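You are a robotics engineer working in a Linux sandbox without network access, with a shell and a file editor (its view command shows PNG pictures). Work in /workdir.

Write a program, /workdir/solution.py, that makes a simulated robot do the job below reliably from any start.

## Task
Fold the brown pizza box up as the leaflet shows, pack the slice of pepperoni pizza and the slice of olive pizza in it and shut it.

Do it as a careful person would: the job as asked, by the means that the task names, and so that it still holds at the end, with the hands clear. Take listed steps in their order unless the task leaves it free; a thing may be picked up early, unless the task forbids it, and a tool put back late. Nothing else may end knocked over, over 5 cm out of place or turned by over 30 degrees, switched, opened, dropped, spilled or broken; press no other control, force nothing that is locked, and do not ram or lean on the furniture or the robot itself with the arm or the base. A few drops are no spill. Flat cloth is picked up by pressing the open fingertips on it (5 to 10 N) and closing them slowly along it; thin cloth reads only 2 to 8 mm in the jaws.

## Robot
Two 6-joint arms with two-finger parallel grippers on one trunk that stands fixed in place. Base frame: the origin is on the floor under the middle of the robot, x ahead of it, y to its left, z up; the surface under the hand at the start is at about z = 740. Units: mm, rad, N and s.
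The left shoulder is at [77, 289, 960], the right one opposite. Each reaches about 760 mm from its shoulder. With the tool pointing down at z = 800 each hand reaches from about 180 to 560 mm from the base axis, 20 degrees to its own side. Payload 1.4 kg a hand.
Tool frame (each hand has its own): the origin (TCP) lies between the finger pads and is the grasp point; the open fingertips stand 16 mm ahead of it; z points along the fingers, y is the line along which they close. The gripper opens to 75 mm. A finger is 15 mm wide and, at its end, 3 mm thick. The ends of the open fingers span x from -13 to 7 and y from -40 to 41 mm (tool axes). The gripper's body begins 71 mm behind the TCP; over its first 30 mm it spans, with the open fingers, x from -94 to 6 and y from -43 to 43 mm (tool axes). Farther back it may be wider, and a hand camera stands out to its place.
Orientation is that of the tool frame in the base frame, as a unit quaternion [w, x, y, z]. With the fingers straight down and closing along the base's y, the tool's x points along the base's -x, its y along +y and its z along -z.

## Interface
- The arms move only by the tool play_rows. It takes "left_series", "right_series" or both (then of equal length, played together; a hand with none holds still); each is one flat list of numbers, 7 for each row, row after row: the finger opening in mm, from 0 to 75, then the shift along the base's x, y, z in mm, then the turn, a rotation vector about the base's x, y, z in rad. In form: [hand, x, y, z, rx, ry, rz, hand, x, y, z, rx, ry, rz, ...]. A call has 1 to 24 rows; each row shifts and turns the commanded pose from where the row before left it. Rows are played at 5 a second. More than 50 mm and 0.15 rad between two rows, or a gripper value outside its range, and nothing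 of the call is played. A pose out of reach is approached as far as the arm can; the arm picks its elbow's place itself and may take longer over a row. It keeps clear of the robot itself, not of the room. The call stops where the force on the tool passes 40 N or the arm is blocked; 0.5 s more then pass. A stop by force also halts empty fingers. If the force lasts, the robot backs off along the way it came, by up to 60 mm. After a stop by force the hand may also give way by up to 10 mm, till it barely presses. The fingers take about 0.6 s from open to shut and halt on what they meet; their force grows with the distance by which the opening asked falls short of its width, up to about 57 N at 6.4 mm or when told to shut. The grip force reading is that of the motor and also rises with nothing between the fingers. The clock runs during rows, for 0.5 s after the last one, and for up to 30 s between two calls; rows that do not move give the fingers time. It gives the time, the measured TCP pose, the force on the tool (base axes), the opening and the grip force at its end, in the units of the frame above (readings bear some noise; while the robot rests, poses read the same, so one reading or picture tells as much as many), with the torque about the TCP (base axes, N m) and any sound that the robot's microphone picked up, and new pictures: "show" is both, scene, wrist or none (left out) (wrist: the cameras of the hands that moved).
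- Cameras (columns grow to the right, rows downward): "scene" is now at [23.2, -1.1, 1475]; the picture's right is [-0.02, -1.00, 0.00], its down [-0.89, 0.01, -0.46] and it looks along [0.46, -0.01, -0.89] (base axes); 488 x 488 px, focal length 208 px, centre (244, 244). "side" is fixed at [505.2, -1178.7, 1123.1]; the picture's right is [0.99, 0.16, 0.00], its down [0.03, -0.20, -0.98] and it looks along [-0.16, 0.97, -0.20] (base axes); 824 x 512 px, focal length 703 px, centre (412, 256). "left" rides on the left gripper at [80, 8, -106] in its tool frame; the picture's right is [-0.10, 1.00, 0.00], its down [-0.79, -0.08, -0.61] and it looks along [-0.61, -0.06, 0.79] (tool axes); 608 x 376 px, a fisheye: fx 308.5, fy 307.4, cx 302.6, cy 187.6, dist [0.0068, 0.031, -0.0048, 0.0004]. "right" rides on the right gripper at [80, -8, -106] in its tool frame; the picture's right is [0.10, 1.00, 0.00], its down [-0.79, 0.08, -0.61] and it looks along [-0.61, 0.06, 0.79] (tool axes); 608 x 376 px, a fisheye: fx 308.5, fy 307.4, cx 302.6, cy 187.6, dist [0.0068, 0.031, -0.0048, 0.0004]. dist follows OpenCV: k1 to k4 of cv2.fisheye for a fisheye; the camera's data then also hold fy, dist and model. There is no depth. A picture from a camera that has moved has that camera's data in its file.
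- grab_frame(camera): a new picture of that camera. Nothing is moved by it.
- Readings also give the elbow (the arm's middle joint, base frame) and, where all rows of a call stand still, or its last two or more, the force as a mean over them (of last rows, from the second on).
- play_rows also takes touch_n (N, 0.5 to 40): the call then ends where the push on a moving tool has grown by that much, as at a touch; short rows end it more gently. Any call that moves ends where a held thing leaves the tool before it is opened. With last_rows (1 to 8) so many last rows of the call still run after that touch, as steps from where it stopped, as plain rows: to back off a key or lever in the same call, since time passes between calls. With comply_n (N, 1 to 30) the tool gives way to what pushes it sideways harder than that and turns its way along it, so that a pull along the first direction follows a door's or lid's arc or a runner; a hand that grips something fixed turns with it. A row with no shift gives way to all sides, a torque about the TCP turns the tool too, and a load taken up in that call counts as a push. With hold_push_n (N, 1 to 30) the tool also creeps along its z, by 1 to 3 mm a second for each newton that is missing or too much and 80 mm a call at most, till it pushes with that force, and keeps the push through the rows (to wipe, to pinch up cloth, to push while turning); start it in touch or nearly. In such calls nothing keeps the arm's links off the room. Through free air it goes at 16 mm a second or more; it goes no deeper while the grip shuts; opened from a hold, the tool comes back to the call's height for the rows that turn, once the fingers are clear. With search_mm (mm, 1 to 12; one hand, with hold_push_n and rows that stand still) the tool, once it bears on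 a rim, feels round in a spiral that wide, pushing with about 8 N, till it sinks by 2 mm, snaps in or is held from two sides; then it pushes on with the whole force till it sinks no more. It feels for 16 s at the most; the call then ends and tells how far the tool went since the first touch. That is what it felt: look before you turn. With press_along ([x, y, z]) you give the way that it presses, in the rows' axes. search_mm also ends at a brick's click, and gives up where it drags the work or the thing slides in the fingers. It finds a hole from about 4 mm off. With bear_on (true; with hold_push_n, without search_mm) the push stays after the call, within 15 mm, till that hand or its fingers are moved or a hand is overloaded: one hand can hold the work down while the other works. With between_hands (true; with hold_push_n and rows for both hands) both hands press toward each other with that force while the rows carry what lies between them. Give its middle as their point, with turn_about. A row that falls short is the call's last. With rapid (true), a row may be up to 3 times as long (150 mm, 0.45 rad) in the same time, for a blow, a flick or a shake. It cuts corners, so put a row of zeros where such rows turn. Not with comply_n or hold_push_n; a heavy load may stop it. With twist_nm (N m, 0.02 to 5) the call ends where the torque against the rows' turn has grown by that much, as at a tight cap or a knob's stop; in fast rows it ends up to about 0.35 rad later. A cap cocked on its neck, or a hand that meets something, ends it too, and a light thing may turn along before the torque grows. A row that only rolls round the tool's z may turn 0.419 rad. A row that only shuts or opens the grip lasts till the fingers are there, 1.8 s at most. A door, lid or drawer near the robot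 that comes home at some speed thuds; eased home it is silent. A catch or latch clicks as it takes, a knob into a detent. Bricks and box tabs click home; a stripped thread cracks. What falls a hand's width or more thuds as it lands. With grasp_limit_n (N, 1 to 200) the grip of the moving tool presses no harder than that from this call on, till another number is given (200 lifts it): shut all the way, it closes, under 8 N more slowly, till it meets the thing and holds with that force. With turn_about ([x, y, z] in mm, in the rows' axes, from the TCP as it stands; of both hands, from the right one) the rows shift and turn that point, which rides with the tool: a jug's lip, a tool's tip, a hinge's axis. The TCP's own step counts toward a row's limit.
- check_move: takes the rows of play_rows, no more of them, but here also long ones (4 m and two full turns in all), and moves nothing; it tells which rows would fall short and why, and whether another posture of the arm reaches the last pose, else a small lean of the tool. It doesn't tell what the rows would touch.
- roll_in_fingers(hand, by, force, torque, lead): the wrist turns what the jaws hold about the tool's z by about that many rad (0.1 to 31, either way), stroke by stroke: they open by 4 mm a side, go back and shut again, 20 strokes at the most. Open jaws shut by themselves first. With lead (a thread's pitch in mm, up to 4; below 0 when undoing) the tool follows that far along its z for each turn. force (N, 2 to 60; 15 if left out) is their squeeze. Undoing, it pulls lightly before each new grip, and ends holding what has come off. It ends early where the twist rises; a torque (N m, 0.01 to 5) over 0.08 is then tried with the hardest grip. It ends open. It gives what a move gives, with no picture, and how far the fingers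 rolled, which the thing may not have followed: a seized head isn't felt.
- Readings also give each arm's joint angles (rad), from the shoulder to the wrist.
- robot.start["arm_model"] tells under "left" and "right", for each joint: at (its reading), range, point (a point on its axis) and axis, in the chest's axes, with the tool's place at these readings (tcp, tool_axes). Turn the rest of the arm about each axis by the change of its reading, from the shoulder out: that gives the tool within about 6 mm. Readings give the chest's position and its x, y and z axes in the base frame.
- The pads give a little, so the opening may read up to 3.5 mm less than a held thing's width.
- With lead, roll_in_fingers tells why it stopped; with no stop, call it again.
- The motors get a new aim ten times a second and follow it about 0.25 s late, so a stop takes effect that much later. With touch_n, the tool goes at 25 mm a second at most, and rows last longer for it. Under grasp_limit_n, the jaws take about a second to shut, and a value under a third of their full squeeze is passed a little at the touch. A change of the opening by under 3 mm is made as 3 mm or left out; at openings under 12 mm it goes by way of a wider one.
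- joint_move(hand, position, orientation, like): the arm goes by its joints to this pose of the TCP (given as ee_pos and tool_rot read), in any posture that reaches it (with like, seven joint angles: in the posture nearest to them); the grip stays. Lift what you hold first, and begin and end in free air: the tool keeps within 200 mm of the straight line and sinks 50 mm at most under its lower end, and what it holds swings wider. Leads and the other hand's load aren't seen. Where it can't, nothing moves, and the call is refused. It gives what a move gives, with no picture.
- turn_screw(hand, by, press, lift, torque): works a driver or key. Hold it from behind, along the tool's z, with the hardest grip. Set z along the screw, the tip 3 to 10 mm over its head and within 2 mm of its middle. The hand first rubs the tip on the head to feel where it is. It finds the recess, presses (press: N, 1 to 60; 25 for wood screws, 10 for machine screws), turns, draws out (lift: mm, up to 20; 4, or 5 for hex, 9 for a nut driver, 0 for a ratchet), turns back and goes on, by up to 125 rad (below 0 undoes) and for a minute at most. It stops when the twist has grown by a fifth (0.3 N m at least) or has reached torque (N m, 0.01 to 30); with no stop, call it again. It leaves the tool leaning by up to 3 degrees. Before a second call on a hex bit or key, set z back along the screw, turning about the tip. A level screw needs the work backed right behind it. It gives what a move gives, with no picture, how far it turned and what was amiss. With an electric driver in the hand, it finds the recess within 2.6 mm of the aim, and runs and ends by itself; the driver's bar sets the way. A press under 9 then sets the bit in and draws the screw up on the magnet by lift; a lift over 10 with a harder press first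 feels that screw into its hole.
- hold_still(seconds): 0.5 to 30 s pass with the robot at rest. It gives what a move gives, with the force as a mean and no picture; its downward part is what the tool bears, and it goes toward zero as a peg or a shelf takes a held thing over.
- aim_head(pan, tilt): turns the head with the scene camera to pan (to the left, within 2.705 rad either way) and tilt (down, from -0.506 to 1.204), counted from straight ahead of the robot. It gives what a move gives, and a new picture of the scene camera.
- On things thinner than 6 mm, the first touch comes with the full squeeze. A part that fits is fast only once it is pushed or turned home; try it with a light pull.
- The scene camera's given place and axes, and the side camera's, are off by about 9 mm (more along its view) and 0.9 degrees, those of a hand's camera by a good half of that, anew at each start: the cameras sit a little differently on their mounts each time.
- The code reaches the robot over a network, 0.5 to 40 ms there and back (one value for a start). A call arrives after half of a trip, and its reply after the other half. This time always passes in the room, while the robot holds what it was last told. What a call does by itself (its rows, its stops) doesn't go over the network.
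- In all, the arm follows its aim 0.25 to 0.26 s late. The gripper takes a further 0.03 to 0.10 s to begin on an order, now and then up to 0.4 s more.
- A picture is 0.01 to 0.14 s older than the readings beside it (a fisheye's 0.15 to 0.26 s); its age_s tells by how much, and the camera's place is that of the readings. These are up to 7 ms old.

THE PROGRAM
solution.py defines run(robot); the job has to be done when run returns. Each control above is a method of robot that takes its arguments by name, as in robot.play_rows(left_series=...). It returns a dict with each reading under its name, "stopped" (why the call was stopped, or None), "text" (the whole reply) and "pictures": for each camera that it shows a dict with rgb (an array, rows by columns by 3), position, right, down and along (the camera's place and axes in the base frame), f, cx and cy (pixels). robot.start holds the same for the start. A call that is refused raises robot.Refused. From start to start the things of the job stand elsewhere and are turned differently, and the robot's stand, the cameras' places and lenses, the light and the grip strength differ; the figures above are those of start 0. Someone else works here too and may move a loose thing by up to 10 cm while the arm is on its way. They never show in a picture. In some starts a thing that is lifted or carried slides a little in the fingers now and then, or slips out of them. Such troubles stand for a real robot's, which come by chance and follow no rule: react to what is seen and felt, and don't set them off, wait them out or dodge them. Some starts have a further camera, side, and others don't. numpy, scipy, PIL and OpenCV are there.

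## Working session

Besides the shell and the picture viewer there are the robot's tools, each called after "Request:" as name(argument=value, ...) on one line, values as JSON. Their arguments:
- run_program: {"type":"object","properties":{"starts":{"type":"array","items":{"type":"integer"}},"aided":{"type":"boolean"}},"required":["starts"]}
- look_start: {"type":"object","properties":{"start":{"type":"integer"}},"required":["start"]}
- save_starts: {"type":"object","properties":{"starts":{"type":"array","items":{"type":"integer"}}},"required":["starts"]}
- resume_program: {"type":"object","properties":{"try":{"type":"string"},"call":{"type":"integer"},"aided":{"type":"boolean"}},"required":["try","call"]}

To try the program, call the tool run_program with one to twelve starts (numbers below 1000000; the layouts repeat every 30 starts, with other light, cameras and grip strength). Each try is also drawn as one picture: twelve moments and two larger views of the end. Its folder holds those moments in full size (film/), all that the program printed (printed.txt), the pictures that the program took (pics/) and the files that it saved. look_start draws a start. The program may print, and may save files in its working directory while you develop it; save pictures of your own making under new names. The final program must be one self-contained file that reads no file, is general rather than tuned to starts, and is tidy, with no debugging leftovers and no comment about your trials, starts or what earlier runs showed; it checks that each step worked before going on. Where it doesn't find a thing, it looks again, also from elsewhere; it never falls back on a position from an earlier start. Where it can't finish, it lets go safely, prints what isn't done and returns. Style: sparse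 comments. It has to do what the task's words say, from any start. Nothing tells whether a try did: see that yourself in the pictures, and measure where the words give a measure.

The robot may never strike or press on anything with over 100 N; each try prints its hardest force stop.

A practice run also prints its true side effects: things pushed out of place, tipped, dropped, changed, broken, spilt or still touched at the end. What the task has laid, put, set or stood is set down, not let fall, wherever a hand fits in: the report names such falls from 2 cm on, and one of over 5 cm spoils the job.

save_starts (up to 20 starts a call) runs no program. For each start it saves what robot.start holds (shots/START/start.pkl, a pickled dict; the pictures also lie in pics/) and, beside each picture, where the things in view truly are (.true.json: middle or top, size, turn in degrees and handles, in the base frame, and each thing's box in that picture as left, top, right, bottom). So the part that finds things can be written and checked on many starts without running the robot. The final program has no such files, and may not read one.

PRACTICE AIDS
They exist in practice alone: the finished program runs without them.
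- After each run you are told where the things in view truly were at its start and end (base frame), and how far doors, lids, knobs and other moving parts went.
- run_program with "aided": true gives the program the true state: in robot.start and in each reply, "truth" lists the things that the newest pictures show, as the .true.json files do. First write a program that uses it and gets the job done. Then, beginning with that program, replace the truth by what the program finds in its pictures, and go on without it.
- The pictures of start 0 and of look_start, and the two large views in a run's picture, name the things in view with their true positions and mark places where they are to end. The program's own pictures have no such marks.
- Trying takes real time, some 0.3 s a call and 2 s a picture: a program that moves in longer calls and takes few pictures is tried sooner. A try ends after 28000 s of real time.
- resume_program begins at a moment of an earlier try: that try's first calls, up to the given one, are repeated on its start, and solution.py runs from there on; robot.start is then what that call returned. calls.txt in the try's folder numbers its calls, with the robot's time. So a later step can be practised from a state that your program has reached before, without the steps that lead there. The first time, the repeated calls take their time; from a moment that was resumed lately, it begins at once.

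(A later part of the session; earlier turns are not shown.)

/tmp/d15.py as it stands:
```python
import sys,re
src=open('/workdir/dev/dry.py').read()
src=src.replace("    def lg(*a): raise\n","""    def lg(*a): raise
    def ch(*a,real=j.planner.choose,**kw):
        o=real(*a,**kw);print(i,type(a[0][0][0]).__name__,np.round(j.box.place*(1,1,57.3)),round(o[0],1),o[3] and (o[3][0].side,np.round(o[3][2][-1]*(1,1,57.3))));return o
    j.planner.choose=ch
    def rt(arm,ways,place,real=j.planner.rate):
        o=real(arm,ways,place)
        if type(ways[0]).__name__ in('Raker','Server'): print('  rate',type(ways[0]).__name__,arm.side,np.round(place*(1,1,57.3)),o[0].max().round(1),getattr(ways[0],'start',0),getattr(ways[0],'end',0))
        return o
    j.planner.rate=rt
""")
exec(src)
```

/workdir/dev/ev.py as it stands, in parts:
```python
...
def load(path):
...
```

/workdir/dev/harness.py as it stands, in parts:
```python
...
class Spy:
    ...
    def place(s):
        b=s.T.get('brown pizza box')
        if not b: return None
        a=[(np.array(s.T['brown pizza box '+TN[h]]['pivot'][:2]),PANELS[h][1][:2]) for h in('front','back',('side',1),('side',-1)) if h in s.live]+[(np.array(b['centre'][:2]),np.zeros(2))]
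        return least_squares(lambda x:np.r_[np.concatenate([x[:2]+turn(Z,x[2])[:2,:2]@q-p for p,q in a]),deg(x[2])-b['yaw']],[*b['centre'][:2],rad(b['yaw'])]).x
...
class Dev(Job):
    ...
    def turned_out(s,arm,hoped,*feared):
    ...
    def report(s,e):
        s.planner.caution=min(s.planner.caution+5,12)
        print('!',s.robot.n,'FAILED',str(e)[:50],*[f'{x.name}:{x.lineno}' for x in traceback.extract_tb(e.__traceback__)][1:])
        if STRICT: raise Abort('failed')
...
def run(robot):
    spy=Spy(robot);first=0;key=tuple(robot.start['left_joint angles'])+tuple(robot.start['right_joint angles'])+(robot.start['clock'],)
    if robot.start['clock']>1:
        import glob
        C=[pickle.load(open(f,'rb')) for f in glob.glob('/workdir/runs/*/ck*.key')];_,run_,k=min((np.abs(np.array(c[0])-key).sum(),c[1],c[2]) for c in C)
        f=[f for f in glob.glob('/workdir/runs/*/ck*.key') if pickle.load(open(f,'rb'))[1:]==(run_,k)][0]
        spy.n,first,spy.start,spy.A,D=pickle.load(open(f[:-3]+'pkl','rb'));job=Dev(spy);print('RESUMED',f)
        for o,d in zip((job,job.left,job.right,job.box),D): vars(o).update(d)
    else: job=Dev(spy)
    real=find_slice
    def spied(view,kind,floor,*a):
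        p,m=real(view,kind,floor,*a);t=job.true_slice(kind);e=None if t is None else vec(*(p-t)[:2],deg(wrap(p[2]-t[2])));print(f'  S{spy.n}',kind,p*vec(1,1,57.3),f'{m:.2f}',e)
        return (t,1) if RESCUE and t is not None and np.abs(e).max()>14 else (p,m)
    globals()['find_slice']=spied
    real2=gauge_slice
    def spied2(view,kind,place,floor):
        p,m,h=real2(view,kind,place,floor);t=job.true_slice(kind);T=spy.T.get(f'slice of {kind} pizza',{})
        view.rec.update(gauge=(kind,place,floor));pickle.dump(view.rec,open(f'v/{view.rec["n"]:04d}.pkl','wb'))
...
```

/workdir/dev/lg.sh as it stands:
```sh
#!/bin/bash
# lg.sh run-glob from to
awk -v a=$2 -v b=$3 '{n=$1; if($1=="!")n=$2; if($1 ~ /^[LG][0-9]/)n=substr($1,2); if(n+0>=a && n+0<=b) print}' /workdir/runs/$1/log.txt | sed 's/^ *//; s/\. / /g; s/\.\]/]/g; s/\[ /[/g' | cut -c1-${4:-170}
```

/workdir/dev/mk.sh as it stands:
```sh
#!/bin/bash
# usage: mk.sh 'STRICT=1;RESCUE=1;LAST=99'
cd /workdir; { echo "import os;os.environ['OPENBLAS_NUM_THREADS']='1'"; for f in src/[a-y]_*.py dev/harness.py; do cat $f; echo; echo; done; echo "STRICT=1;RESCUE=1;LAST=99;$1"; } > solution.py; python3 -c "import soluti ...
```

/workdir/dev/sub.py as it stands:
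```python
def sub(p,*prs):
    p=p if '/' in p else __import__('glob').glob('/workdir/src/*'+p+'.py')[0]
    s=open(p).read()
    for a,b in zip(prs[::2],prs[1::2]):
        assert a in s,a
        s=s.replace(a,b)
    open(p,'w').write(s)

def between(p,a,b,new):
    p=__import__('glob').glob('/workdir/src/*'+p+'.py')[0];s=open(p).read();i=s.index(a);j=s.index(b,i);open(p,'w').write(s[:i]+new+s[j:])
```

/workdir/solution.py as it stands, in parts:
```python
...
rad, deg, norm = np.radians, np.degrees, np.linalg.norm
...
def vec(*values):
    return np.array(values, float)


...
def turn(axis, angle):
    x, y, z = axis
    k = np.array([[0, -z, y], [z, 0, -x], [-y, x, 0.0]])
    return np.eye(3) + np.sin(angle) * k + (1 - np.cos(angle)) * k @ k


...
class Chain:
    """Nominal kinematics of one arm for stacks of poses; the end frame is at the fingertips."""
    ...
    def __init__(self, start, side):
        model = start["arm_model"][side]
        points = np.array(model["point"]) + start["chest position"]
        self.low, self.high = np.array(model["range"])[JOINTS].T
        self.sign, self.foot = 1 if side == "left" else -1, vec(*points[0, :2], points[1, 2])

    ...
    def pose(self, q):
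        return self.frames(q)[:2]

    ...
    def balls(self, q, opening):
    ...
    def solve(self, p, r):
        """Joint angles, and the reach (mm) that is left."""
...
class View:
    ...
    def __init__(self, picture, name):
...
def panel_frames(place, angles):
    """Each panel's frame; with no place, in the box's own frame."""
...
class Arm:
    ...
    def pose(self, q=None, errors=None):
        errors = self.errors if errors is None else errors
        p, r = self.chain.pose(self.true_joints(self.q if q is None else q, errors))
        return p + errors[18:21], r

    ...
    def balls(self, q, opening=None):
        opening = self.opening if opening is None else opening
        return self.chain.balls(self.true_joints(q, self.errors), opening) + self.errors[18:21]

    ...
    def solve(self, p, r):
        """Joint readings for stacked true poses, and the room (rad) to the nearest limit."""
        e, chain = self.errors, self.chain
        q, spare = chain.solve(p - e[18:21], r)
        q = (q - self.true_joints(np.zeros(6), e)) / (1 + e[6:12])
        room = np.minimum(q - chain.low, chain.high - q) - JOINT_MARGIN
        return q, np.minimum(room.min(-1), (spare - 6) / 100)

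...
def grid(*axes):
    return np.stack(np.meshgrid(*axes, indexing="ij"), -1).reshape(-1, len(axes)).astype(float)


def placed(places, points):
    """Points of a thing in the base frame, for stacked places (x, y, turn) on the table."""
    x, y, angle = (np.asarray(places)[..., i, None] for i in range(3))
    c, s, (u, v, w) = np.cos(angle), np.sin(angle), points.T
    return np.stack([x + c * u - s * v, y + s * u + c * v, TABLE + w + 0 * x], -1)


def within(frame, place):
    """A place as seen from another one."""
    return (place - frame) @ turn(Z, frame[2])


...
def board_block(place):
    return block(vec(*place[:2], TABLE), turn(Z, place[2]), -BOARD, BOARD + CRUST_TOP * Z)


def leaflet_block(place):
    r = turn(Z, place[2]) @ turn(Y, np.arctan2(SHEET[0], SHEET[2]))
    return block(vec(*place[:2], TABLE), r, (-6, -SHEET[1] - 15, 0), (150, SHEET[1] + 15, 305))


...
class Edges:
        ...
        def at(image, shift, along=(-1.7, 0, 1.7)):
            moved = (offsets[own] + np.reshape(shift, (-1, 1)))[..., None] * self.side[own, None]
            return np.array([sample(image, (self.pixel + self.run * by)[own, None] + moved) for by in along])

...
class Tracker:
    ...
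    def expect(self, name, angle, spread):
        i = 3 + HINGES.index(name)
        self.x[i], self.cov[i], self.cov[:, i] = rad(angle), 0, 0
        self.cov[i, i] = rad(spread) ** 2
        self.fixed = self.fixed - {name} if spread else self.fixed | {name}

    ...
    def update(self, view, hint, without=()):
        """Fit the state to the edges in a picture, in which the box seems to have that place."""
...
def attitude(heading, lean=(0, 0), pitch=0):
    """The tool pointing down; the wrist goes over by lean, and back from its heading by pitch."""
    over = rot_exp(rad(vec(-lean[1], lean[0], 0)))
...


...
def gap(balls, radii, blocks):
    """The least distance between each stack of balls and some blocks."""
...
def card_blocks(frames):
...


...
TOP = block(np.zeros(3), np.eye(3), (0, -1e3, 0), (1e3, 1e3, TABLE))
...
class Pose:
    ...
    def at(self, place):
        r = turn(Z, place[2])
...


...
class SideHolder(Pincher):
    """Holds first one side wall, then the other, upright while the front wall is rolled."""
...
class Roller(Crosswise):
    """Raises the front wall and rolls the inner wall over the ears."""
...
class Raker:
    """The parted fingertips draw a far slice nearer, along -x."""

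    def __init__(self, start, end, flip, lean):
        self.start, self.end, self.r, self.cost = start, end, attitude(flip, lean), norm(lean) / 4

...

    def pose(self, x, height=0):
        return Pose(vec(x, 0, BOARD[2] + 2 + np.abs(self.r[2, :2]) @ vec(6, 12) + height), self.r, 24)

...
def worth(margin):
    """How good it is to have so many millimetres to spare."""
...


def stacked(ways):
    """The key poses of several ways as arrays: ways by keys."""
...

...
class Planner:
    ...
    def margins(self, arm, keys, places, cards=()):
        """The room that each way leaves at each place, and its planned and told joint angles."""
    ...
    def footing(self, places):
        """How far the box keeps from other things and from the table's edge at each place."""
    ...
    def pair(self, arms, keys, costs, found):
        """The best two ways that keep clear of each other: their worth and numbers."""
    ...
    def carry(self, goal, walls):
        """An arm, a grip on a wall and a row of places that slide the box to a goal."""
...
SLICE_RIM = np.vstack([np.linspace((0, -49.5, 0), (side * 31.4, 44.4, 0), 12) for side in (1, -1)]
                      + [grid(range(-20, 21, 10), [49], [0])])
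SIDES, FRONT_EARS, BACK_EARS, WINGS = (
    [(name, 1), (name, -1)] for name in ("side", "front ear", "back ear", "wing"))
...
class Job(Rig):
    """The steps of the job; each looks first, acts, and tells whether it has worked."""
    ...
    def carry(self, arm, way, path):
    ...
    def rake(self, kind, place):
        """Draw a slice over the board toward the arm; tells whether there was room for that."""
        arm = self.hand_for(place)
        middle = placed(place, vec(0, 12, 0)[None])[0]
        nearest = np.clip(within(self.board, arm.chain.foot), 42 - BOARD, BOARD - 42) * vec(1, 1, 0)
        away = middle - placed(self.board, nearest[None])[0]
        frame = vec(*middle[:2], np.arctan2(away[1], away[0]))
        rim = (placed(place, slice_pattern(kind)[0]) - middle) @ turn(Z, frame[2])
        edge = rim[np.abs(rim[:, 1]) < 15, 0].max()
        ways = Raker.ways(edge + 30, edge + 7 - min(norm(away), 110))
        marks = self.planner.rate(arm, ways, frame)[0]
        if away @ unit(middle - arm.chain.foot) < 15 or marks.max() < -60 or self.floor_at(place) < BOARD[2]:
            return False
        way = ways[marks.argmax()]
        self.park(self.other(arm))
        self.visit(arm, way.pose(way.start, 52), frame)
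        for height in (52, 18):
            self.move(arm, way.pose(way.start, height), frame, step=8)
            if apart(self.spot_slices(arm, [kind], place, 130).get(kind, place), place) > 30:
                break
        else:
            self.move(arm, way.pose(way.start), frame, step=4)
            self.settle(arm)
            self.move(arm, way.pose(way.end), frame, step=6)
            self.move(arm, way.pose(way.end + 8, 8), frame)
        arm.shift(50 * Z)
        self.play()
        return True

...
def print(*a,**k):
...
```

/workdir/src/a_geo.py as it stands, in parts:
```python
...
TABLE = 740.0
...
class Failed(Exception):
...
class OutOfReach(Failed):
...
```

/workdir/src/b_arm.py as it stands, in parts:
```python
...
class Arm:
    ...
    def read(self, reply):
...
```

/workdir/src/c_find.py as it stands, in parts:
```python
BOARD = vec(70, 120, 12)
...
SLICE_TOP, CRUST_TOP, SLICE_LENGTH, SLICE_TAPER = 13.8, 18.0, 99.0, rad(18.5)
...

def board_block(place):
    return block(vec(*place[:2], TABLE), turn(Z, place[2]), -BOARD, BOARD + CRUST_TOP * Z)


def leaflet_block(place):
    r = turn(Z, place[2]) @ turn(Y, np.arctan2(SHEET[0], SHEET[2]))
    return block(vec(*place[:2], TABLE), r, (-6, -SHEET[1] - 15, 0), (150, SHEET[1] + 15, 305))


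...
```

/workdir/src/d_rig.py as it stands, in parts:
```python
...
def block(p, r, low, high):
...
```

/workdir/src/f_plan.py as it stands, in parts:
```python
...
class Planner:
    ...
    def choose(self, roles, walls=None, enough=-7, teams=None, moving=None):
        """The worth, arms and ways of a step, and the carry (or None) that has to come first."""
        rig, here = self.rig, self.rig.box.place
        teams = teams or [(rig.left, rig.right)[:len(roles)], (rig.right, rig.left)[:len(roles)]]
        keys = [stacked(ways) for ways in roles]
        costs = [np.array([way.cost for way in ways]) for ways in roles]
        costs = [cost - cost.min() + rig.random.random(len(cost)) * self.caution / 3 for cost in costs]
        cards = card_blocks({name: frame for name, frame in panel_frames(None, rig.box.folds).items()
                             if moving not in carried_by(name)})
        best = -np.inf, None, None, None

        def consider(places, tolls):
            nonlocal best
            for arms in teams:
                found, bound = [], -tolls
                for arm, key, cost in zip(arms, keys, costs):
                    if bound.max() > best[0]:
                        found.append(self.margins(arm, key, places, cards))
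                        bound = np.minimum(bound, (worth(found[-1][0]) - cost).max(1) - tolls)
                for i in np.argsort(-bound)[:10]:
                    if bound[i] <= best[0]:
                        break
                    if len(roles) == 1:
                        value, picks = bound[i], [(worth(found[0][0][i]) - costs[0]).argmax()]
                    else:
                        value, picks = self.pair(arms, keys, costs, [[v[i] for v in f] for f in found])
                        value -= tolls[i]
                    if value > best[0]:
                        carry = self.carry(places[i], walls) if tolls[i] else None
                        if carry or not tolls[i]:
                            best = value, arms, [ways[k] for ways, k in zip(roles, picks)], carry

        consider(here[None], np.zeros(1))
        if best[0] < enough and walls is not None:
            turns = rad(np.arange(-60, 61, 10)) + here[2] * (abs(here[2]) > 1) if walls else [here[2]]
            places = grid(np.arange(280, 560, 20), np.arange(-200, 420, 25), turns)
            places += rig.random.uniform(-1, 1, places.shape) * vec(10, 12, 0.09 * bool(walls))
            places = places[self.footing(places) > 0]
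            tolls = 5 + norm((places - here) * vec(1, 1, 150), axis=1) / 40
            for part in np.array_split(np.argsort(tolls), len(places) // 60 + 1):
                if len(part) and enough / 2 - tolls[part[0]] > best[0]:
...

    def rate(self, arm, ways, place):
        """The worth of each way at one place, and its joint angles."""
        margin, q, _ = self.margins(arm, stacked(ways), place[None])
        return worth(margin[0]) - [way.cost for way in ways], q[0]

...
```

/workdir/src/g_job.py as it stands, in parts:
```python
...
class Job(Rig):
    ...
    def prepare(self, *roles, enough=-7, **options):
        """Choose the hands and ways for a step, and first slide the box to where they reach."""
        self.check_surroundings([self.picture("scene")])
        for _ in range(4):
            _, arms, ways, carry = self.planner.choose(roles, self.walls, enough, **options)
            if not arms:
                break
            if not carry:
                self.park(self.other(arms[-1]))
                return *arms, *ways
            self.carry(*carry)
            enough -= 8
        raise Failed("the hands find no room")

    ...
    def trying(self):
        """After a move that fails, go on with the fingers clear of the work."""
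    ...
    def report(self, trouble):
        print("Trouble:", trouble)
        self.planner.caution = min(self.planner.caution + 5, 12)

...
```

```bash
cd /workdir && export OMP_NUM_THREADS=1; cat > /tmp/d18.py <<'E'
import sys,pickle;sys.path.insert(0,'/workdir')
from solution import *
import builtins;print=builtins.print
class F: pass
f=F();f.start=pickle.load(open('/workdir/shots/18/start.pkl','rb'));j=Job(f)
[vars(o).update(d) for o,d in zip((j,j.left,j.right,j.box),pickle.load(open('/tmp/dry/p18.pkl','rb')))]
arm=j.right;frame=vec(642,-100,rad(19))
for start in (68,60,52):
  for flip in (0,180):
    for size in range(25,66,5):
        w=Raker(start,-65,flip,size*vec(-1,0));P=w.pose(start).at(frame);q,room=arm.solve(P.p,P.r);b=arm.balls(q,24)
        print(start,flip,size,round(room*150),round(float(gap(b[4:],Chain.RADII[4:],[j.things['board']]))),round(float(gap(b[4:],Chain.RADII[4:],[TOP]))),end=' | ')
    print()
E
python3 /tmp/d18.py
```

```text
68 0 25 -130 37 67 | 68 0 30 -97 37 67 | 68 0 35 -65 30 60 | 68 0 40 -34 19 49 | 68 0 45 -5 6 36 | 68 0 50 22 -7 23 | 68 0 55 47 -21 9 | 68 0 60 68 -35 -5 | 68 0 65 86 -33 -19 | 
68 180 25 -171 7 37 | 68 180 30 -171 -2 28 | 68 180 35 -171 -12 18 | 68 180 40 -171 -22 8 | 68 180 45 -171 -32 -2 | 68 180 50 -171 -35 -11 | 68 180 55 -171 -44 -21 | 68 180 60 -171 -40 -30 | 68 180 65 -171 -39 -40 | 
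60 0 25 -118 38 68 | 60 0 30 -85 38 68 | 60 0 35 -53 31 61 | 60 0 40 -22 19 49 | 60 0 45 7 6 36 | 60 0 50 34 -7 23 | 60 0 55 59 -21 9 | 60 0 60 80 -35 -5 | 60 0 65 98 -33 -19 | 
60 180 25 -171 7 37 | 60 180 30 -171 -2 28 | 60 180 35 -171 -12 18 | 60 180 40 -171 -22 8 | 60 180 45 -171 -32 -2 | 60 180 50 -171 -35 -11 | 60 180 55 -171 -44 -21 | 60 180 60 -171 -40 -30 | 60 180 65 -171 -39 -40 | 
52 0 25 -106 39 69 | 52 0 30 -73 38 68 | 52 0 35 -41 31 61 | 52 0 40 -10 20 50 | 52 0 45 19 6 36 | 52 0 50 46 -7 23 | 52 0 55 71 -21 9 | 52 0 60 92 -35 -5 | 52 0 65 110 -33 -19 | 
52 180 25 -171 7 37 | 52 180 30 -171 -2 28 | 52 180 35 -171 -12 18 | 52 180 40 -171 -22 8 | 52 180 45 -171 -32 -2 | 52 180 50 -171 -35 -11 | 52 180 55 -171 -44 -21 | 52 180 60 -171 -40 -30 | 52 180 65 -171 -39 -40 | 
```

```bash
cd /workdir && awk '/^STEP 14/{f=1} /^STEP 15/{f=0} f' runs/067_start27/log.txt | grep "rake\| S[0-9]\|plan" | cut -c1-150; echo; awk '/^STEP 14/{f=1} f' runs/067_start16/log.txt | grep "rake\| S[0-9]\|plan" | head -24 | cut -c1-150
```

```text
  S527 pepperoni [ 652.1 -209.2   -2.2] 0.88 [ 5.6  2.9 -1.1]
  S527 pepperoni [ 652.1 -209.1   -2.2] 0.88 [ 5.6  3.  -1.1]
  S527 olive [ 543.9 -228.1 -180.3] 0.87 [ 2.7 -0.  -1.2]
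  S527 olive [ 544.1 -228.3  179.3] 0.87 [ 2.9 -0.2 -1.6]
  plan [419.6  85.5  -2.3] r:Servergri[0. 0. 0.],ber[ -6. -36.   1.],cos-9.0 1s
  S531 olive [ 538.5 -226.4  179.4] 0.81 [-2.7  1.6 -1.5]
  S531 olive [ 538.5 -226.2  179.3] 0.81 [-2.7  1.9 -1.6]
  S557 pepperoni [414.8  51.4  61. ] 0.51 [-231.8  263.5   62.1]
  S557 pepperoni [414.8  51.6  61.1] 0.51 [-231.7  263.6   62.2]
  S557 olive [415.2  52.3  57.5] 0.81 [ 0.6  1.9 -2.4]
  S557 olive [415.2  52.3  57.7] 0.81 [ 0.6  1.9 -2.2]
    558 rake:2257 r[ 295. -262. 65.] lag[6. 3.9 6.3] w24.3 g0.1 F[-1. 0. 0.] |  416 88 741 -1.0 0
  S560 pepperoni [ 642.6 -349.3  147.8] 0.33 [  58.2 -131.4  152.9]
  S560 pepperoni [ 647.9 -307.1  122.8] 0.31 [ 63.5 -89.2 127.9]
    561 rake:2261 r[ 299. -266. 14.] lag[2.9 4.4 3.1] w24.3 g0.1 F[-0. 0. 1.] |  416 88 741 -1.0 0
    562 rake:2261 r[ 301. -264. 13.] lag[ 0.9 -0.2 0.8] w24.3 g0.0 F[ 2. 0. -1.] |  416 88 741 -1.0 0
    563 rake:2261 r[ 303. -265. 17.] lag[1. 1.1 0.9] w24.3 g0.0 F[-4. -0. 1.] |  416 88 741 -1.0 0
    564 rake:2261 r[ 304. -265. 19.] lag[ 0. 0.9 -1.1] w24.3 g0.1 F[-4. -1. 0.] |  416 88 741 -1.0 0
    565 rake:2265 r[ 233. -285. 91.] lag[ -9.1 -2.7 -12.1] w24.3 g0.0 F[-1. 1. 1.] |  416 88 741 -1.0 0
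  S569 pepperoni [ 585.5 -217.4   -5.5] 0.91 [ 5.1  0.4 -2.4]
  S569 pepperoni [ 585.5 -217.5   -5.6] 0.91 [ 5.1  0.3 -2.5]
  plan [418.   84.4  -1.9] r:Servergri[180.  30.  -4.],ber[36. 24.  0.],cos2.0 1s
  S573 pepperoni [ 579.2 -209.3   -4.8] 0.89 [-1.2  8.5 -1.7]
  S573 pepperoni [ 579.2 -209.3   -4.9] 0.89 [-1.2  8.5 -1.8]
  S598 pepperoni [458.1 107.5  -0.6] 0.71 [-0.3 10.9 -0.5]
  S598 pepperoni [458.1 107.5  -0.9] 0.71 [-0.4 10.9 -0.8]
  S598 olive [ 447.   116.1 -109.9] 0.46 [  33.4   64.7 -169.8]
  S598 olive [457.7 109.   -1.8] 0.40 [ 44.1  57.6 -61.7]

  S591 pepperoni [637.7 -62.2  34.6] 0.88 [-4.6  4.9 -0.7]
  S591 pepperoni [637.7 -62.1  34.2] 0.88 [-4.6  5.  -1.1]
  S591 olive [ 563.8 -141.3 -143.4] 0.84 [-4.3  2.5 -0.7]
  S591 olive [ 563.8 -141.2 -143.5] 0.84 [-4.3  2.6 -0.8]
  plan [418.1 149.7   1.4] r:Servergri[180.  30.   4.],ber[-36.   6.   6.],cos-3.0 1s
  S596 olive [ 569.5 -151.2 -144.7] 0.85 [ 1.5 -7.4 -2. ]
  S596 olive [ 569.6 -151.2 -144.5] 0.85 [ 1.6 -7.4 -1.8]
  S623 pepperoni [402.6 173.1 -27.6] 0.47 [-239.7  240.1  -63. ]
  S623 pepperoni [403.1 173.5 -27.1] 0.47 [-239.2  240.5  -62.4]
  S623 olive [403.1 172.1 -28.3] 0.49 [22.9 23.2 -1.7]
  S623 olive [403.  172.1 -28.3] 0.49 [22.8 23.1 -1.6]
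  S627 olive [639.9 -64.5  34.6] 0.61 [ 259.7 -213.4   61.3]
  S627 olive [639.9 -64.8  35.9] 0.61 [ 259.7 -213.7   62.6]
  S632 olive [383.1 147.8 -27.7] 0.85 [ 2.9 -1.1 -1. ]
  S632 olive [383.1 147.8 -27.6] 0.85 [ 2.9 -1.1 -0.9]
    634 rake:2257 r[ 237. -304. 87.] lag[ 15. 111.1 -14.9] w23.9 g0.0 F[-4. -0. 0.] |  423 142 741 0.0 0
    635 rake:2257 r[ 246. -193. 54.] lag[ 6.7 0.4 17.5] w23.9 g0.0 F[-4. -1. 0.] |  423 142 741 0.0 0
  S637 pepperoni [650.8 -60.2  34.4] 0.73 [ 8.5  6.9 -1. ]
  S637 pepperoni [651.6 -59.9  35.4] 0.73 [9.3 7.2 0. ]
    638 rake:2261 r[ 263. -190. 19.] lag[-2.8 -1.1 -1.9] w23.9 g0.0 F[-0. -0. 1.] |  423 142 741 0.0 0
    639 rake:2261 r[ 268. -188. 25.] lag[-8. -2.9 -9.6] w23.9 g0.0 F[ 1. 1. -0.] |  423 142 741 0.0 0
    640 rake:2261 r[ 259. -191. 21.] lag[ 0.4 0.5 -6.5] w23.9 g0.0 F[-1. -0. -1.] |  423 142 741 0.0 0
    641 rake:2261 r[ 259. -192. 18.] lag[ 1.4 0.9 -1. ] w23.9 g0.1 F[-2. -0. 2.] |  423 142 741 0.0 0
    642 rake:2265 r[ 220. -246. 88.] lag[ -6.5 -4.3 -12.1] w23.9 g0.1 F[ 1. -0. 0.] |  423 142 741 0.0 0
```

```bash
cd /workdir && python3 - <<'E'
import sys;sys.path.insert(0,'dev')
from sub import *
between('moves','    def __init__(self, start, end, flip, lean)','    def pose(self, x, height=0)','''    def __init__(self, start, end, lean, cost):
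        self.start, self.end, self.r, self.cost = start, end, attitude(0, lean), cost

    @classmethod
    def ways(cls, edge, pull):
        return [cls(edge + gap, edge + 7 - pull, size * turn(Z, rad(angle))[:2, 0], size / 4 - gap)
                for gap, size, angle in grid((22, 26, 30), range(9, 52, 3), range(150, 211, 15))]

''')
sub('job','Raker.ways(edge + 30, edge + 7 - min(norm(away), 110))','Raker.ways(edge, min(norm(away), 110))')
E
dev/mk.sh 'STRICT=0;RESCUE=0;LAST=9'; export OMP_NUM_THREADS=1; PACK=1 python3 dev/dry.py 18 16 2 27; cat > /tmp/d15b.py <<'E'
import sys,pickle;sys.path.insert(0,'/workdir')
from solution import *
import builtins;print=builtins.print
class F: pass
k=int(sys.argv[1])
f=F();f.start=pickle.load(open(f'/workdir/shots/{k}/start.pkl','rb'));j=Job(f);w=pickle.load(open('/workdir/dev/worlds2.pkl','rb'))[k]
j.box.x[:3]=w['box'];j.things={"board": board_block(w['board']), "leaflet": leaflet_block(w['leaflet'])};j.edge=w['edges'][0]
for s in SIDES: j.box.expect(s,75,3)
P=j.planner;places=grid(np.arange(280,560,10),np.arange(-200,420,12),rad(np.arange(-70,71,5)));ft=P.footing(places);places=places[ft>-8];ft=ft[ft>-8];print(len(places),(ft>0).sum())
roles=Roller.ways(),SideHolder.ways();keys=[stacked(x) for x in roles];costs=[np.array([y.cost for y in x]) for x in roles];costs=[c-c.min() for c in costs]
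cards=card_blocks(panel_frames(None,j.box.folds));out=[]
for arms in ((j.left,j.right),(j.right,j.left)):
    found=[P.margins(a,key,places,cards) for a,key in zip(arms,keys)]
    bound=np.minimum(*[(worth(f[0])-c).max(1) for f,c in zip(found,costs)])
    for i in np.flatnonzero(bound>-np.inf):
        v,p=P.pair(arms,keys,costs,[[v[i] for v in f] for f in found]);out.append((v,arms[0].side,places[i]*(1,1,57.3),round(ft[i]),bound[i].round()))
out.sort(key=lambda o:-o[0]);print(len(out),sum(o[0]>-np.inf for o in out),sum(o[0]>-np.inf and o[3]>0 for o in out))
for o in out[:14]: print(round(o[0]),*o[1:],P.carry(o[2]/(1,1,57.3),SIDES) is not None)
E
python3 /tmp/d15b.py 15
```

```text
18 ok 82 621 ['r0/16/0', 'rake', 'r180/16/0'] 5
16 ok 106 773 [14, 'r0/0/4', 'rake', 14, 'r0/8/-8'] 6
2 ok 84 685 ['r180/16/4', 'rake', 'r0/16/0'] 5
27 ok 93 669 ['r0/8/0', 'rake', 14, 'r0/0/-4'] 5
1833 1391
64 16 3
-20 right [390. 256.  45.] -5 -10.0 False
-23 right [380. 304.  45.] -6 -20.0 False
-25 right [400. 268.  40.] -5 -25.0 False
-28 right [380. 292.  45.] -4 -28.0 False
-29 right [380. 280.  45.] -2 -10.0 True
-33 right [380. 268.  45.] 0 -10.0 True
-35 right [380. 256.  45.] 2 -16.0 True
-36 right [380. 256.  50.] -7 -11.0 False
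-36 right [410. 256.  35.] -8 -35.0 False
-37 right [390. 292.  40.] -3 -37.0 False
-39 right [320. 232. -15.] 2 -38.0 True
-40 right [370. 316.  45.] 1 -39.0 True
-40 right [380. 244.  50.] -8 -13.0 False
-42 right [400. 256.  40.] -6 -25.0 False
```

```bash
cd /workdir && grep -n "things" src/*.py dev/*.py | grep -v "^dev/an\|the things" | cut -c1-150; python3 - <<'E'
import pickle,numpy as np,sys
sys.path.insert(0,'.')
from solution import *
import builtins;print=builtins.print
W=pickle.load(open('dev/worlds2.pkl','rb'))
ext=[np.abs(np.vstack([placed(within(w['board'],s),SLICE_RIM) for s in w['slices']])[:,:2]).max(0) for w in (W[k] for k in range(30))]
print(np.max(ext,0),np.min(ext,0))
E
```

```text
src/a_geo.py:166:        """Above 0 for card and wood, below 0 for other things, 0 where it is too dark to tell."""
src/d_rig.py:49:        self.things, self.edge, self.clicks = {}, (np.zeros(3), -X), 0
src/d_rig.py:63:            gap(true, Chain.RADII, [TOP, *self.things.values(), *card_blocks(self.box.frames())]) - 30],
src/f_plan.py:42:                (gap(true[..., tips:, :], radii[tips:], self.rig.things.values()) - 3) * 1.5,
src/f_plan.py:48:        """How far the box keeps from other things and from the table's edge at each place."""
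src/f_plan.py:53:        room = [gap(placed(places, points), 0, self.rig.things.values()) - 14,
src/g_job.py:55:        """A hand's picture, in which other things of the card's colour are marked, too."""
src/g_job.py:168:        self.things = {"board": board_block(self.board), "leaflet": leaflet_block(self.leaflet)}
dev/geo.py:7:        for t in json.load(open(f))['things']: T[t['name']]=t
dev/harness.py:79:        print('  box',s.box.place*vec(1,1,57.3),'board',s.board*vec(1,1,57.3),'leaflet',s.things['leaflet'][0],'edge',s.edge[0][0].r
dev/lay.py:6:        for t in json.load(open(f))['things']: T[t['name']]=t
dev/ld.py:7:        for t in json.load(open(f))['things']: T[t['name']]=t
dev/ortho.py:6:        for t in json.load(open(f))['things']: T[t['name']]=t
dev/ortho2.py:7:        for t in json.load(open(f))['things']: T[t['name']]=t
dev/t7.py:6:    rig.things=dict(b=board_block(w['board']),l=leaflet_block(w['leaflet']),p=slice_block(w['slices'][0],12),o=slice_block(w['slices'][1],
dev/vis0.py:61:        for t in json.load(open(f))['things']: T[t['name']]=t
[52.9 92.5] [51.5 91.9]
```

```bash
cd /workdir && python3 - <<'E'
import sys;sys.path.insert(0,'dev')
from sub import *
between('find','def board_block','def leaflet_block','''def board_blocks(place):
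    """The board, and the food that lies within its rim."""
    return [block(vec(*place[:2], TABLE), turn(Z, place[2]), -size, size)
            for size in (BOARD, BOARD + vec(-14, -22, CRUST_TOP))]


''')
sub('job','self.things = {"board": board_block(self.board), "leaflet": leaflet_block(self.leaflet)}','self.things = [leaflet_block(self.leaflet), *board_blocks(self.board)]',
'raise Failed("the hands find no room")','raise OutOfReach("the hands find no room")',
'''        self.planner.caution = min(self.planner.caution + 5, 12)''','''        self.planner.caution = 0 if isinstance(trouble, OutOfReach) else min(self.planner.caution + 5, 12)''')
sub('rig','self.things, self.edge, self.clicks = {},','self.things, self.edge, self.clicks = [],','*self.things.values()','*self.things')
sub('plan','self.rig.things.values()) - 14','self.rig.things) - 11','self.rig.things.values()','self.rig.things',
'''        best = -np.inf, None, None, None
''','''        best, hopeful = (-np.inf, None, None, None), []
''','''                for i in np.argsort(-bound)[:10]:
                    if bound[i] <= best[0]:
                        break
''','''                for i in np.argsort(-bound)[:10]:
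                    if bound[i] <= best[0]:
                        break
                    hopeful.append(places[i])
''')
between('plan','        consider(here[None]','    def rate','''        def search(places, spread):
            places = places + rig.random.uniform(-1, 1, places.shape) * vec(*spread, 0.09 * bool(walls))
            places = places[self.footing(places) > 0]
            tolls = 5 + norm((places - here) * vec(1, 1, 150), axis=1) / 40
            for part in np.array_split(np.argsort(tolls), len(places) // 60 + 1):
                if len(part) and enough / 2 - tolls[part[0]] > best[0]:
                    consider(places[part], tolls[part])

        consider(here[None], np.zeros(1))
        if best[0] < enough and walls is not None:
            turns = rad(np.arange(-60, 61, 10)) + here[2] * (abs(here[2]) > 1) if walls else [here[2]]
            search(grid(np.arange(280, 560, 20), np.arange(-200, 420, 25), turns), (10, 12))
            if best[0] < 2 * enough - 8 and hopeful:
                search(np.resize(hopeful, (400, 3)), (15, 20))
        return best

''')
sub('/workdir/dev/harness.py',"s.things['leaflet'][0]","s.things[0][0]","s.planner.caution=min(s.planner.caution+5,12)","s.planner.caution=0 if isinstance(e,OutOfReach) else min(s.planner.caution+5,12)",
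"        for o,d in zip((job,job.left,job.right,job.box),D): vars(o).update(d)\n","        for o,d in zip((job,job.left,job.right,job.box),D): vars(o).update(d)\n        job.things=[leaflet_block(job.leaflet),*board_blocks(job.board)]\n")
s=open('/tmp/d15b.py').read().replace('''{"board": board_block(w['board']), "leaflet": leaflet_block(w['leaflet'])}''','''[*board_blocks(w['board']),leaflet_block(w['leaflet'])]''');open('/tmp/d15b.py','w').write(s)
E
dev/mk.sh 'STRICT=0;RESCUE=0;LAST=9'; export OMP_NUM_THREADS=1; python3 /tmp/d15b.py 15 & python3 /tmp/d15.py 15 | grep -v Creaser; wait
```

```text
1995 1497
142 72 38
-11 right [400. 268.  40.] -2 -10.0 True
-11 right [410. 256.  40.] -6 -10.0 False
-11 right [400. 256.  45.] -8 -10.0 False
-13 right [400. 256.  40.] -3 -13.0 False
-15 right [390. 280.  40.] 2 -15.0 True
-15 right [390. 280.  45.] -8 -11.0 False
-16 right [390. 256.  45.] -2 -10.0 True
-16 right [390. 268.  45.] -6 -10.0 False
-16 right [350. 244.  -5.] 1 -15.0 True
-17 right [370. 244.  -5.] -6 -17.0 False
-17 right [420. 268.  35.] -5 -17.0 False
-20 right [400. 280.  40.] -7 -20.0 False
-20 right [390. 268.  40.] 6 -20.0 True
-21 right [380. 292.  40.] 9 -21.0 True
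2 Roller [380. 260.  14.] -23.0 ('left', array([389., 258.,  44.]))
2 Roller [389. 258.  44.] -14.7 None
3 Sweeper [389. 258.  44.] -15.0 ('left', array([333., 272.,  16.]))
3 Sweeper [333. 272.  16.] -7.7 None
4 Sweeper [333. 272.  16.] -15.5 ('left', array([329., 241.,  24.]))
4 Sweeper [329. 241.  24.] -9.6 None
5 Sweeper [329. 241.  24.] -3.4 None
6 Sweeper [329. 241.  24.] -13.3 ('left', array([335., 341.,   0.]))
6 Sweeper [335. 341.   0.] -5.4 None
7 Roller [335. 341.   0.] -32.7 ('left', array([402., 269.,  36.]))
7 Roller [402. 269.  36.] -24.3 None
8 Latcher [402. 269.  36.] -0.0 None
13 Hoister [390. 254.   4.] -8.2 None
  rate Server left [ 356.  -62. -170.] -2.1 0 0
  rate Server left [456. -24.  12.] -1.8 0 0
  rate Server right [ 356.  -62. -170.] -0.0 0 0
  rate Server right [456. -24.  12.] -0.6 0 0
14 Server [390. 254.   4.] -10.5 ('left', array([322., 188.,  -6.]))
14 Server [322. 188.  -6.] -3.0 None
  rate Server left [456. -24.  12.] -1.8 0 0
  rate Server right [456. -24.  12.] -0.6 0 0
14 Server [322. 188.  -6.] -7.2 ('left', array([302., 128.,   4.]))
14 Server [302. 128.   4.] -0.5 None
15 Lowerer [302. 128.   4.] -2.2 None
15 ok 560 4673 [1, 2, 3, 4, 6, 7, 10, 11, 14, 'r0/0/-4', 14, 'r0/-8/0'] 44
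```

Request:
resume_program(try="067_start1", call=270, aided=true)

```text
start 1: the program ran to its end; ended at 866 s after 99 calls; force stops 0; side effects: none; picture: runs/068_start1/film.png
truly, at the start (base frame, mm): brown pizza box middle [390.0, 182.0, 741.0], turned 36.0 degrees; slice of pepperoni pizza middle [536.0, -94.0, 761.0], turned 62.0 degrees; brown pizza box inside top [389.0, 183.0, 743.0], turned 36.0 degrees; slice of olive pizza middle [505.0, -196.0, 761.0], turned -116.0 degrees; brown pizza box left side middle [300.0, 117.0, 741.0], turned to 0.0 degrees (shut 90.0, open 0.0); brown pizza box left back ear middle [233.0, 211.0, 741.0], turned to 0.0 degrees (shut 90.0, open 0.0); brown pizza box left front ear middle [368.0, 22.0, 741.0], turned to -0.0 degrees (shut 90.0, open 0.0); brown pizza box back wall middle [322.0, 276.0, 741.0], turned to -0.0 degrees (shut 90.0, open 0.0); brown pizza box front wall middle [457.0, 88.0, 741.0], turned to -0.0 degrees (shut 90.0, open 0.0); brown pizza box wall top middle [473.0, 65.0, 741.0], turned to -0.0 degrees (shut 90.0, open 0.0); brown pizza box inner wall middle [489.0, 43.0, 741.0], turned to -0.0 degrees (shut 90.0, open 0.0); brown pizza box right side middle [480.0, 246.0, 741.0], turned to 0.0 degrees (shut 90.0, open 0.0); brown pizza box left lid wing middle [174.0, 309.0, 741.0], turned to 0.0 degrees (shut 90.0, open 0.0); brown pizza box right back ear middle [412.0, 340.0, 741.0], turned to 0.0 degrees (shut 90.0, open 0.0); brown pizza box right front ear middle [548.0, 151.0, 741.0], turned to -0.0 degrees (shut 90.0, open 0.0); brown pizza box lid middle [258.0, 366.0, 741.0], turned to -0.0 degrees (shut 90.0, open 0.0)
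truly, at the end (base frame, mm): brown pizza box middle [421.0, 241.0, 741.0], turned 6.0 degrees; slice of pepperoni pizza middle [536.0, -94.0, 761.0], turned 62.0 degrees; brown pizza box inside top [421.0, 243.0, 743.0], turned 6.0 degrees; slice of olive pizza middle [505.0, -196.0, 761.0], turned -116.0 degrees; brown pizza box left lid wing middle [296.0, 458.0, 742.0], turned to 0.2 degrees (shut 90.0, open 0.0); brown pizza box lid middle [396.0, 466.0, 741.0], turned to 0.0 degrees (shut 90.0, open 0.0); brown pizza box left back ear middle [352.0, 323.0, 766.0], turned to 89.3 degrees (shut 90.0, open 0.0); brown pizza box lid flap middle [384.0, 571.0, 742.0], turned to 0.0 degrees (shut 90.0, open 0.0); brown pizza box back wall middle [408.0, 356.0, 741.0], turned to -0.0 degrees (shut 90.0, open 0.0); brown pizza box left side middle [335.0, 232.0, 766.0], turned to 89.2 degrees (shut 90.0, open 0.0); brown pizza box right back ear middle [470.0, 336.0, 765.0], turned to 89.5 degrees (shut 90.0, open 0.0); brown pizza box right lid wing middle [496.0, 481.0, 742.0], turned to 0.1 degrees (shut 90.0, open 0.0); brown pizza box right side middle [507.0, 251.0, 766.0], turned to 90.8 degrees (shut 90.0, open 0.0); brown pizza box left front ear middle [374.0, 147.0, 766.0], turned to 89.6 degrees (shut 90.0, open 0.0); brown pizza box wall top middle [431.0, 153.0, 790.0], turned to 89.6 degrees (shut 90.0, open 0.0); brown pizza box inner wall middle [431.0, 157.0, 766.0], turned to 89.6 degrees (shut 90.0, open 0.0)
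truly, parts that move: brown pizza box left side turns from 90 (shut) to 0 (open) degrees: 0 at the start, 0 to 136.3 on the way, 89.2 at the end; brown pizza box left back ear turns from 90 (shut) to 0 (open) degrees: 0 at the start, -3.2 to 172 on the way, 89.3 at the end; brown pizza box left front ear turns from 90 (shut) to 0 (open) degrees: -0 at the start, -3.2 to 170.7 on the way, 89.6 at the end; brown pizza box back wall turns from 90 (shut) to 0 (open) degrees: -0 at the start, -0.5 to 0.1 on the way, -0 at the end; brown pizza box front wall turns from 90 (shut) to 0 (open) degrees: -0 at the start, -0 to 91.3 on the way, 89.4 at the end; brown pizza box wall top turns from 90 (shut) to 0 (open) degrees: -0 at the start, -0.2 to 89.6 on the way, 89.6 at the end; brown pizza box inner wall turns from 90 (shut) to 0 (open) degrees: -0 at the start, -0 to 111.7 on the way, 89.6 at the end; brown pizza box right side turns from 90 (shut) to 0 (open) degrees: 0 at the start, 0 to 140 on the way, 90.8 at the end
```

```bash
cd /workdir; dev/lg.sh 068_start1 296 352 200 | sed 's/ [0-9]* [0-9]* 74[0-9] [-0-9.]* [0-9]*$//'
```

```text
296 inspect:1850 r[-26 -164 100] lag[4.3 -1.1 2.7] w75.0 g0.1 F[-3 -1 -1] | 
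297 inspect:1851 r[-25 -163 100] lag[3.3 -2 2.2] w75.0 g0.0 F[-2 -2 -0] | 
L298 r ok0.47 e[-1.2 -1   0.4] 
299 lift_front:2128 l[-86 55 29] lag[-0.5 0.4 -0.8] w2.2 g28.3 F[-0 -0 -2] | s-=84 421 234 753 6.0 5
300 lift_front:2129 r[-51 -217 49] lag[6.8 2.7 7.6] w0.0 g42.5 F[0 0 -1] |  420 234 753 6.0 6
301 clench:1167 r[-47 -215 53] lag[3 -0.1 2.9] w0.0 g42.3 F[1 1 -1] |  420 234 753 6.0 6
302 lift_front:2133 r[-42 -207 8] lag[0.1 -0.5 1.4] w0.0 g41.8 F[-0 -1 1] |  420 234 753 6.0 6
303 lift_front:2133 r[-44 -209 7] lag[1.8 0 1.6] w0.0 g42.2 F[1 1 -1] |  420 234 753 6.0 6
304 lift_front:2133 r[-44 -208 7] lag[1.6 -0.3 1.4] w0.0 g42.3 F[-0 -0 -0] |  420 234 753 6.0 6
305 lift_front:2133 r[-43 -207 8] lag[0.8 -1.6 0.3] w0.0 g42.7 F[0 -0 -1] |  420 234 753 6.0 6
306 lift_front:2133 r[-41 -203 9] lag[-1.2 -0.5 -0.6] w0.0 g42.6 F[-1 -1 1] |  420 234 753 6.0 6
307 lift_front:2133 r[-40 -203 8] lag[-1.6 0.3 0.6] w0.0 g42.1 F[-1 -0 0] |  420 234 753 6.0 6
308 lift_front:2133 r[-43 -204 6] lag[0.4 -0 1.2] w0.0 g42.0 F[0 1 0] |  420 234 753 6.0 6
309 lift_front:2133 r[-42 -202 8] lag[-1.1 -1.6 -1.7] w0.0 g42.3 F[0 -0 -1] |  420 234 753 6.0 6
310 lift_front:2136 r[-44 -188 13] lag[2.1 2.2 0.9] w0.0 g42.1 F[1 -2 -1] | front=2 418 239 752 7.0 6
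311 lift_front:2143 l[-92 59 7] lag[5.4 -4.3 0.6] w2.2 g29.2 F[-1 4 24] r[-42 -110 99] lag[-0.4 23 -7.2] w0.0 g42.8 F[-1 -3 1] | front=70 top=9 inner=8 s-=90
312 lift_front:2143 r[-44 -81 97] lag[2 -6.1 -5.6] w0.0 g41.9 F[-2 -3 2] | front=89
313 bend_front:2161 r[-42 -84 97] lag[2.5 -5.6 -5 ] w0.0 g42.3 F[-1 -3 1] | top=7 inner=6
L314 r ok0.71 e[-1.9  2.1  0.4] front=89-1 
315 bend_front:2168 l[-89 52 7] lag[5.5 -3.9 0.6] w2.4 g28.9 F[-1 6 23] r[-42 -76 66] lag[-0.2 -3.8 -8.6] w48.6 g0.9 F[-3 -7 7] | front=91 top=37 inner=14 fe+=97 fe-=107
316 bend_front:2171 l[-88 52 8] lag[4.1 -4 -0.2] w2.4 g28.8 F[-0 2 16] r[-41 -78 64] lag[-0.8 0.2 -7.3] w45.6 g0.1 F[-4 -5 13] | fe-=111
317 bend_front:2173 l[-82 65 72] lag[-1.8 -0.2 -0.9] w35.4 g0.0 F[-0 -1 -1] | top=39
318 pinch:1967 l[94 55 72] lag[-0.7 -0.4 1.3] w45.4 g0.0 F[-2 -0 1] | 
319 pinch:1969 l[91 55 72] lag[2.2 -0.3 1.3] w45.4 g0.0 F[-2 -0 -0] | 
L320 l ok0.70 e[0.4 1.2 0.1] top=39+20 fe+=98+8 fe-=111-16 BAD
321 pinch:1974 l[88 57 64] lag[2 0.6 2.2] w45.4 g0.1 F[-2 1 1] | 
322 pinch:1974 l[92 55 64] lag[-2.7 -0.2 0.8] w45.4 g0.1 F[1 0 -1] | 
323 pinch:1974 l[90 56 66] lag[0.6 -0.5 -1.3] w45.4 g0.0 F[1 -0 -1] | 
324 pinch:1976 l[86 55 9] lag[2.6 0.9 -0.6] w45.4 g0.0 F[-0 -1 0] | 
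325 pinch:1976 l[89 54 8] lag[0.2 2 0.2] w45.4 g0.1 F[-1 0 1] | 
326 pinch:1976 l[89 53 8] lag[-0.8 -0.3 0.2] w45.4 g0.1 F[1 -1 1] | 
327 clench:1167 l[87 54 8] lag[-0.9 0.9 0.2] w11.3 g0.0 F[2 -0 -1] | inner=13 s+=81
328 clench:1167 l[87 54 9] lag[-0.7 0.9 -0.6] w2.5 g23.6 F[2 0 -0] | top=58 s+=90 fe+=90 s-=81 fe-=103
329 pinch:1980 l[87 54 9] lag[-0.1 1.1 -0.6] w2.4 g28.9 F[2 -0 0] | 
330 bend_front:2182 l[84 53 4] lag[3.1 3.1 3.2] w2.4 g28.4 F[-0 3 21] r[-45 -80 50] lag[0.8 3.4 6.9] w46.1 g2.1 F[1 1 5] | front=90 top=59
L331 r ok0.30 e[-1.3  2.8  1.2] top=59+12 s-=81+6 fe-=102-8 BAD
332 roll_front:2188 r[-46 -93 44] lag[4 -2.7 4 ] w46.1 g2.4 F[-0 2 7] | front=76 top=78 s-=84 fe-=90
333 roll_front:2193 r[-47 -70 39] lag[4.7 -11.8 -25.5] w51.1 g5.4 F[-6 -11 11] | front=91 inner=19 fe+=108 s-=90 fe-=108
! 334 stopped in row 12 (right hand): the held thing left the tool; the commanded pose is now the measured one
334 roll_front:2193 r[-44 -77 28] lag[2.1 -4.6 -14.4] w33.5 g2.2 F[-1 -1 4] | top=88 inner=50 fe+=92 fe-=93
! 337 stopped in row 16 (right hand): the held thing left the tool; the commanded pose is now the measured one
337 roll_front:2193 l[87 49 8] lag[0.4 2.1 -0.5] w2.4 g28.7 F[-1 1 5] r[-43 -83 24] lag[1.3 1.6 -10.6] w21.8 g7.7 F[-2 -1 5] | top=89 inner=70
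340 roll_front:2193 l[85 49 4] lag[2.4 2.3 3.7] w2.4 g28.6 F[0 3 21] r[-45 -81 23] lag[2.7 -0.8 -9.8] w21.8 g7.6 F[-5 -7 6] | 
341 roll_front:2199 r[-44 -89 22] lag[2.1 -0.1 -5 ] w9.5 g31.2 F[2 4 2] | top=68 inner=112 fe+=90 fe-=90
342 roll_front:2203 r[-43 -88 24] lag[1.5 0.4 -6.2] w9.4 g35.6 F[-5 -7 4] | top=75 inner=106
343 roll_front:2207 r[-47 -90 19] lag[5.2 1.5 -1.6] w9.7 g36.4 F[-2 -4 20] | 
344 roll_front:2207 r[-47 -90 19] lag[5.2 1.5 -1.6] w9.7 g23.0 F[-2 -3 20] | 
! 345 heard click, click
345 roll_front:2207 r[-46 -89 19] lag[4.1 1.1 -2 ] w10.2 g13.2 F[-3 -3 16] | top=79 inner=101
346 roll_front:2207 r[-45 -89 19] lag[2.8 1.1 -1.8] w10.5 g7.6 F[-1 -1 9] | 
347 roll_front:2207 r[-44 -89 20] lag[2.2 1.1 -2 ] w10.6 g7.6 F[-1 -1 7] | 
348 roll_front:2207 r[-44 -89 20] lag[2.1 1.4 -2.4] w10.8 g6.9 F[-1 0 9] | 
349 roll_front:2207 r[-43 -90 19] lag[1.2 1.6 -1.3] w11.1 g4.4 F[-1 -1 7] | 
350 roll_front:2209 r[-80 -82 70] lag[1.6 -2.2 -2.1] w34.6 g0.0 F[1 1 -0] | front=90
351 park:1189 r[-261 -694 225] lag[-23.7 -4.3 2.2] w34.6 g0.1 F[2 -2 0] | 
352 park:1189 r[-289 -697 229] lag[4.1 -1.1 -1.6] w34.6 g0.0 F[1 -1 -0] | 
```

```bash
cd /workdir && dev/mk.sh 'STRICT=0;RESCUE=0;LAST=99'
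```

```text
(no output)
```

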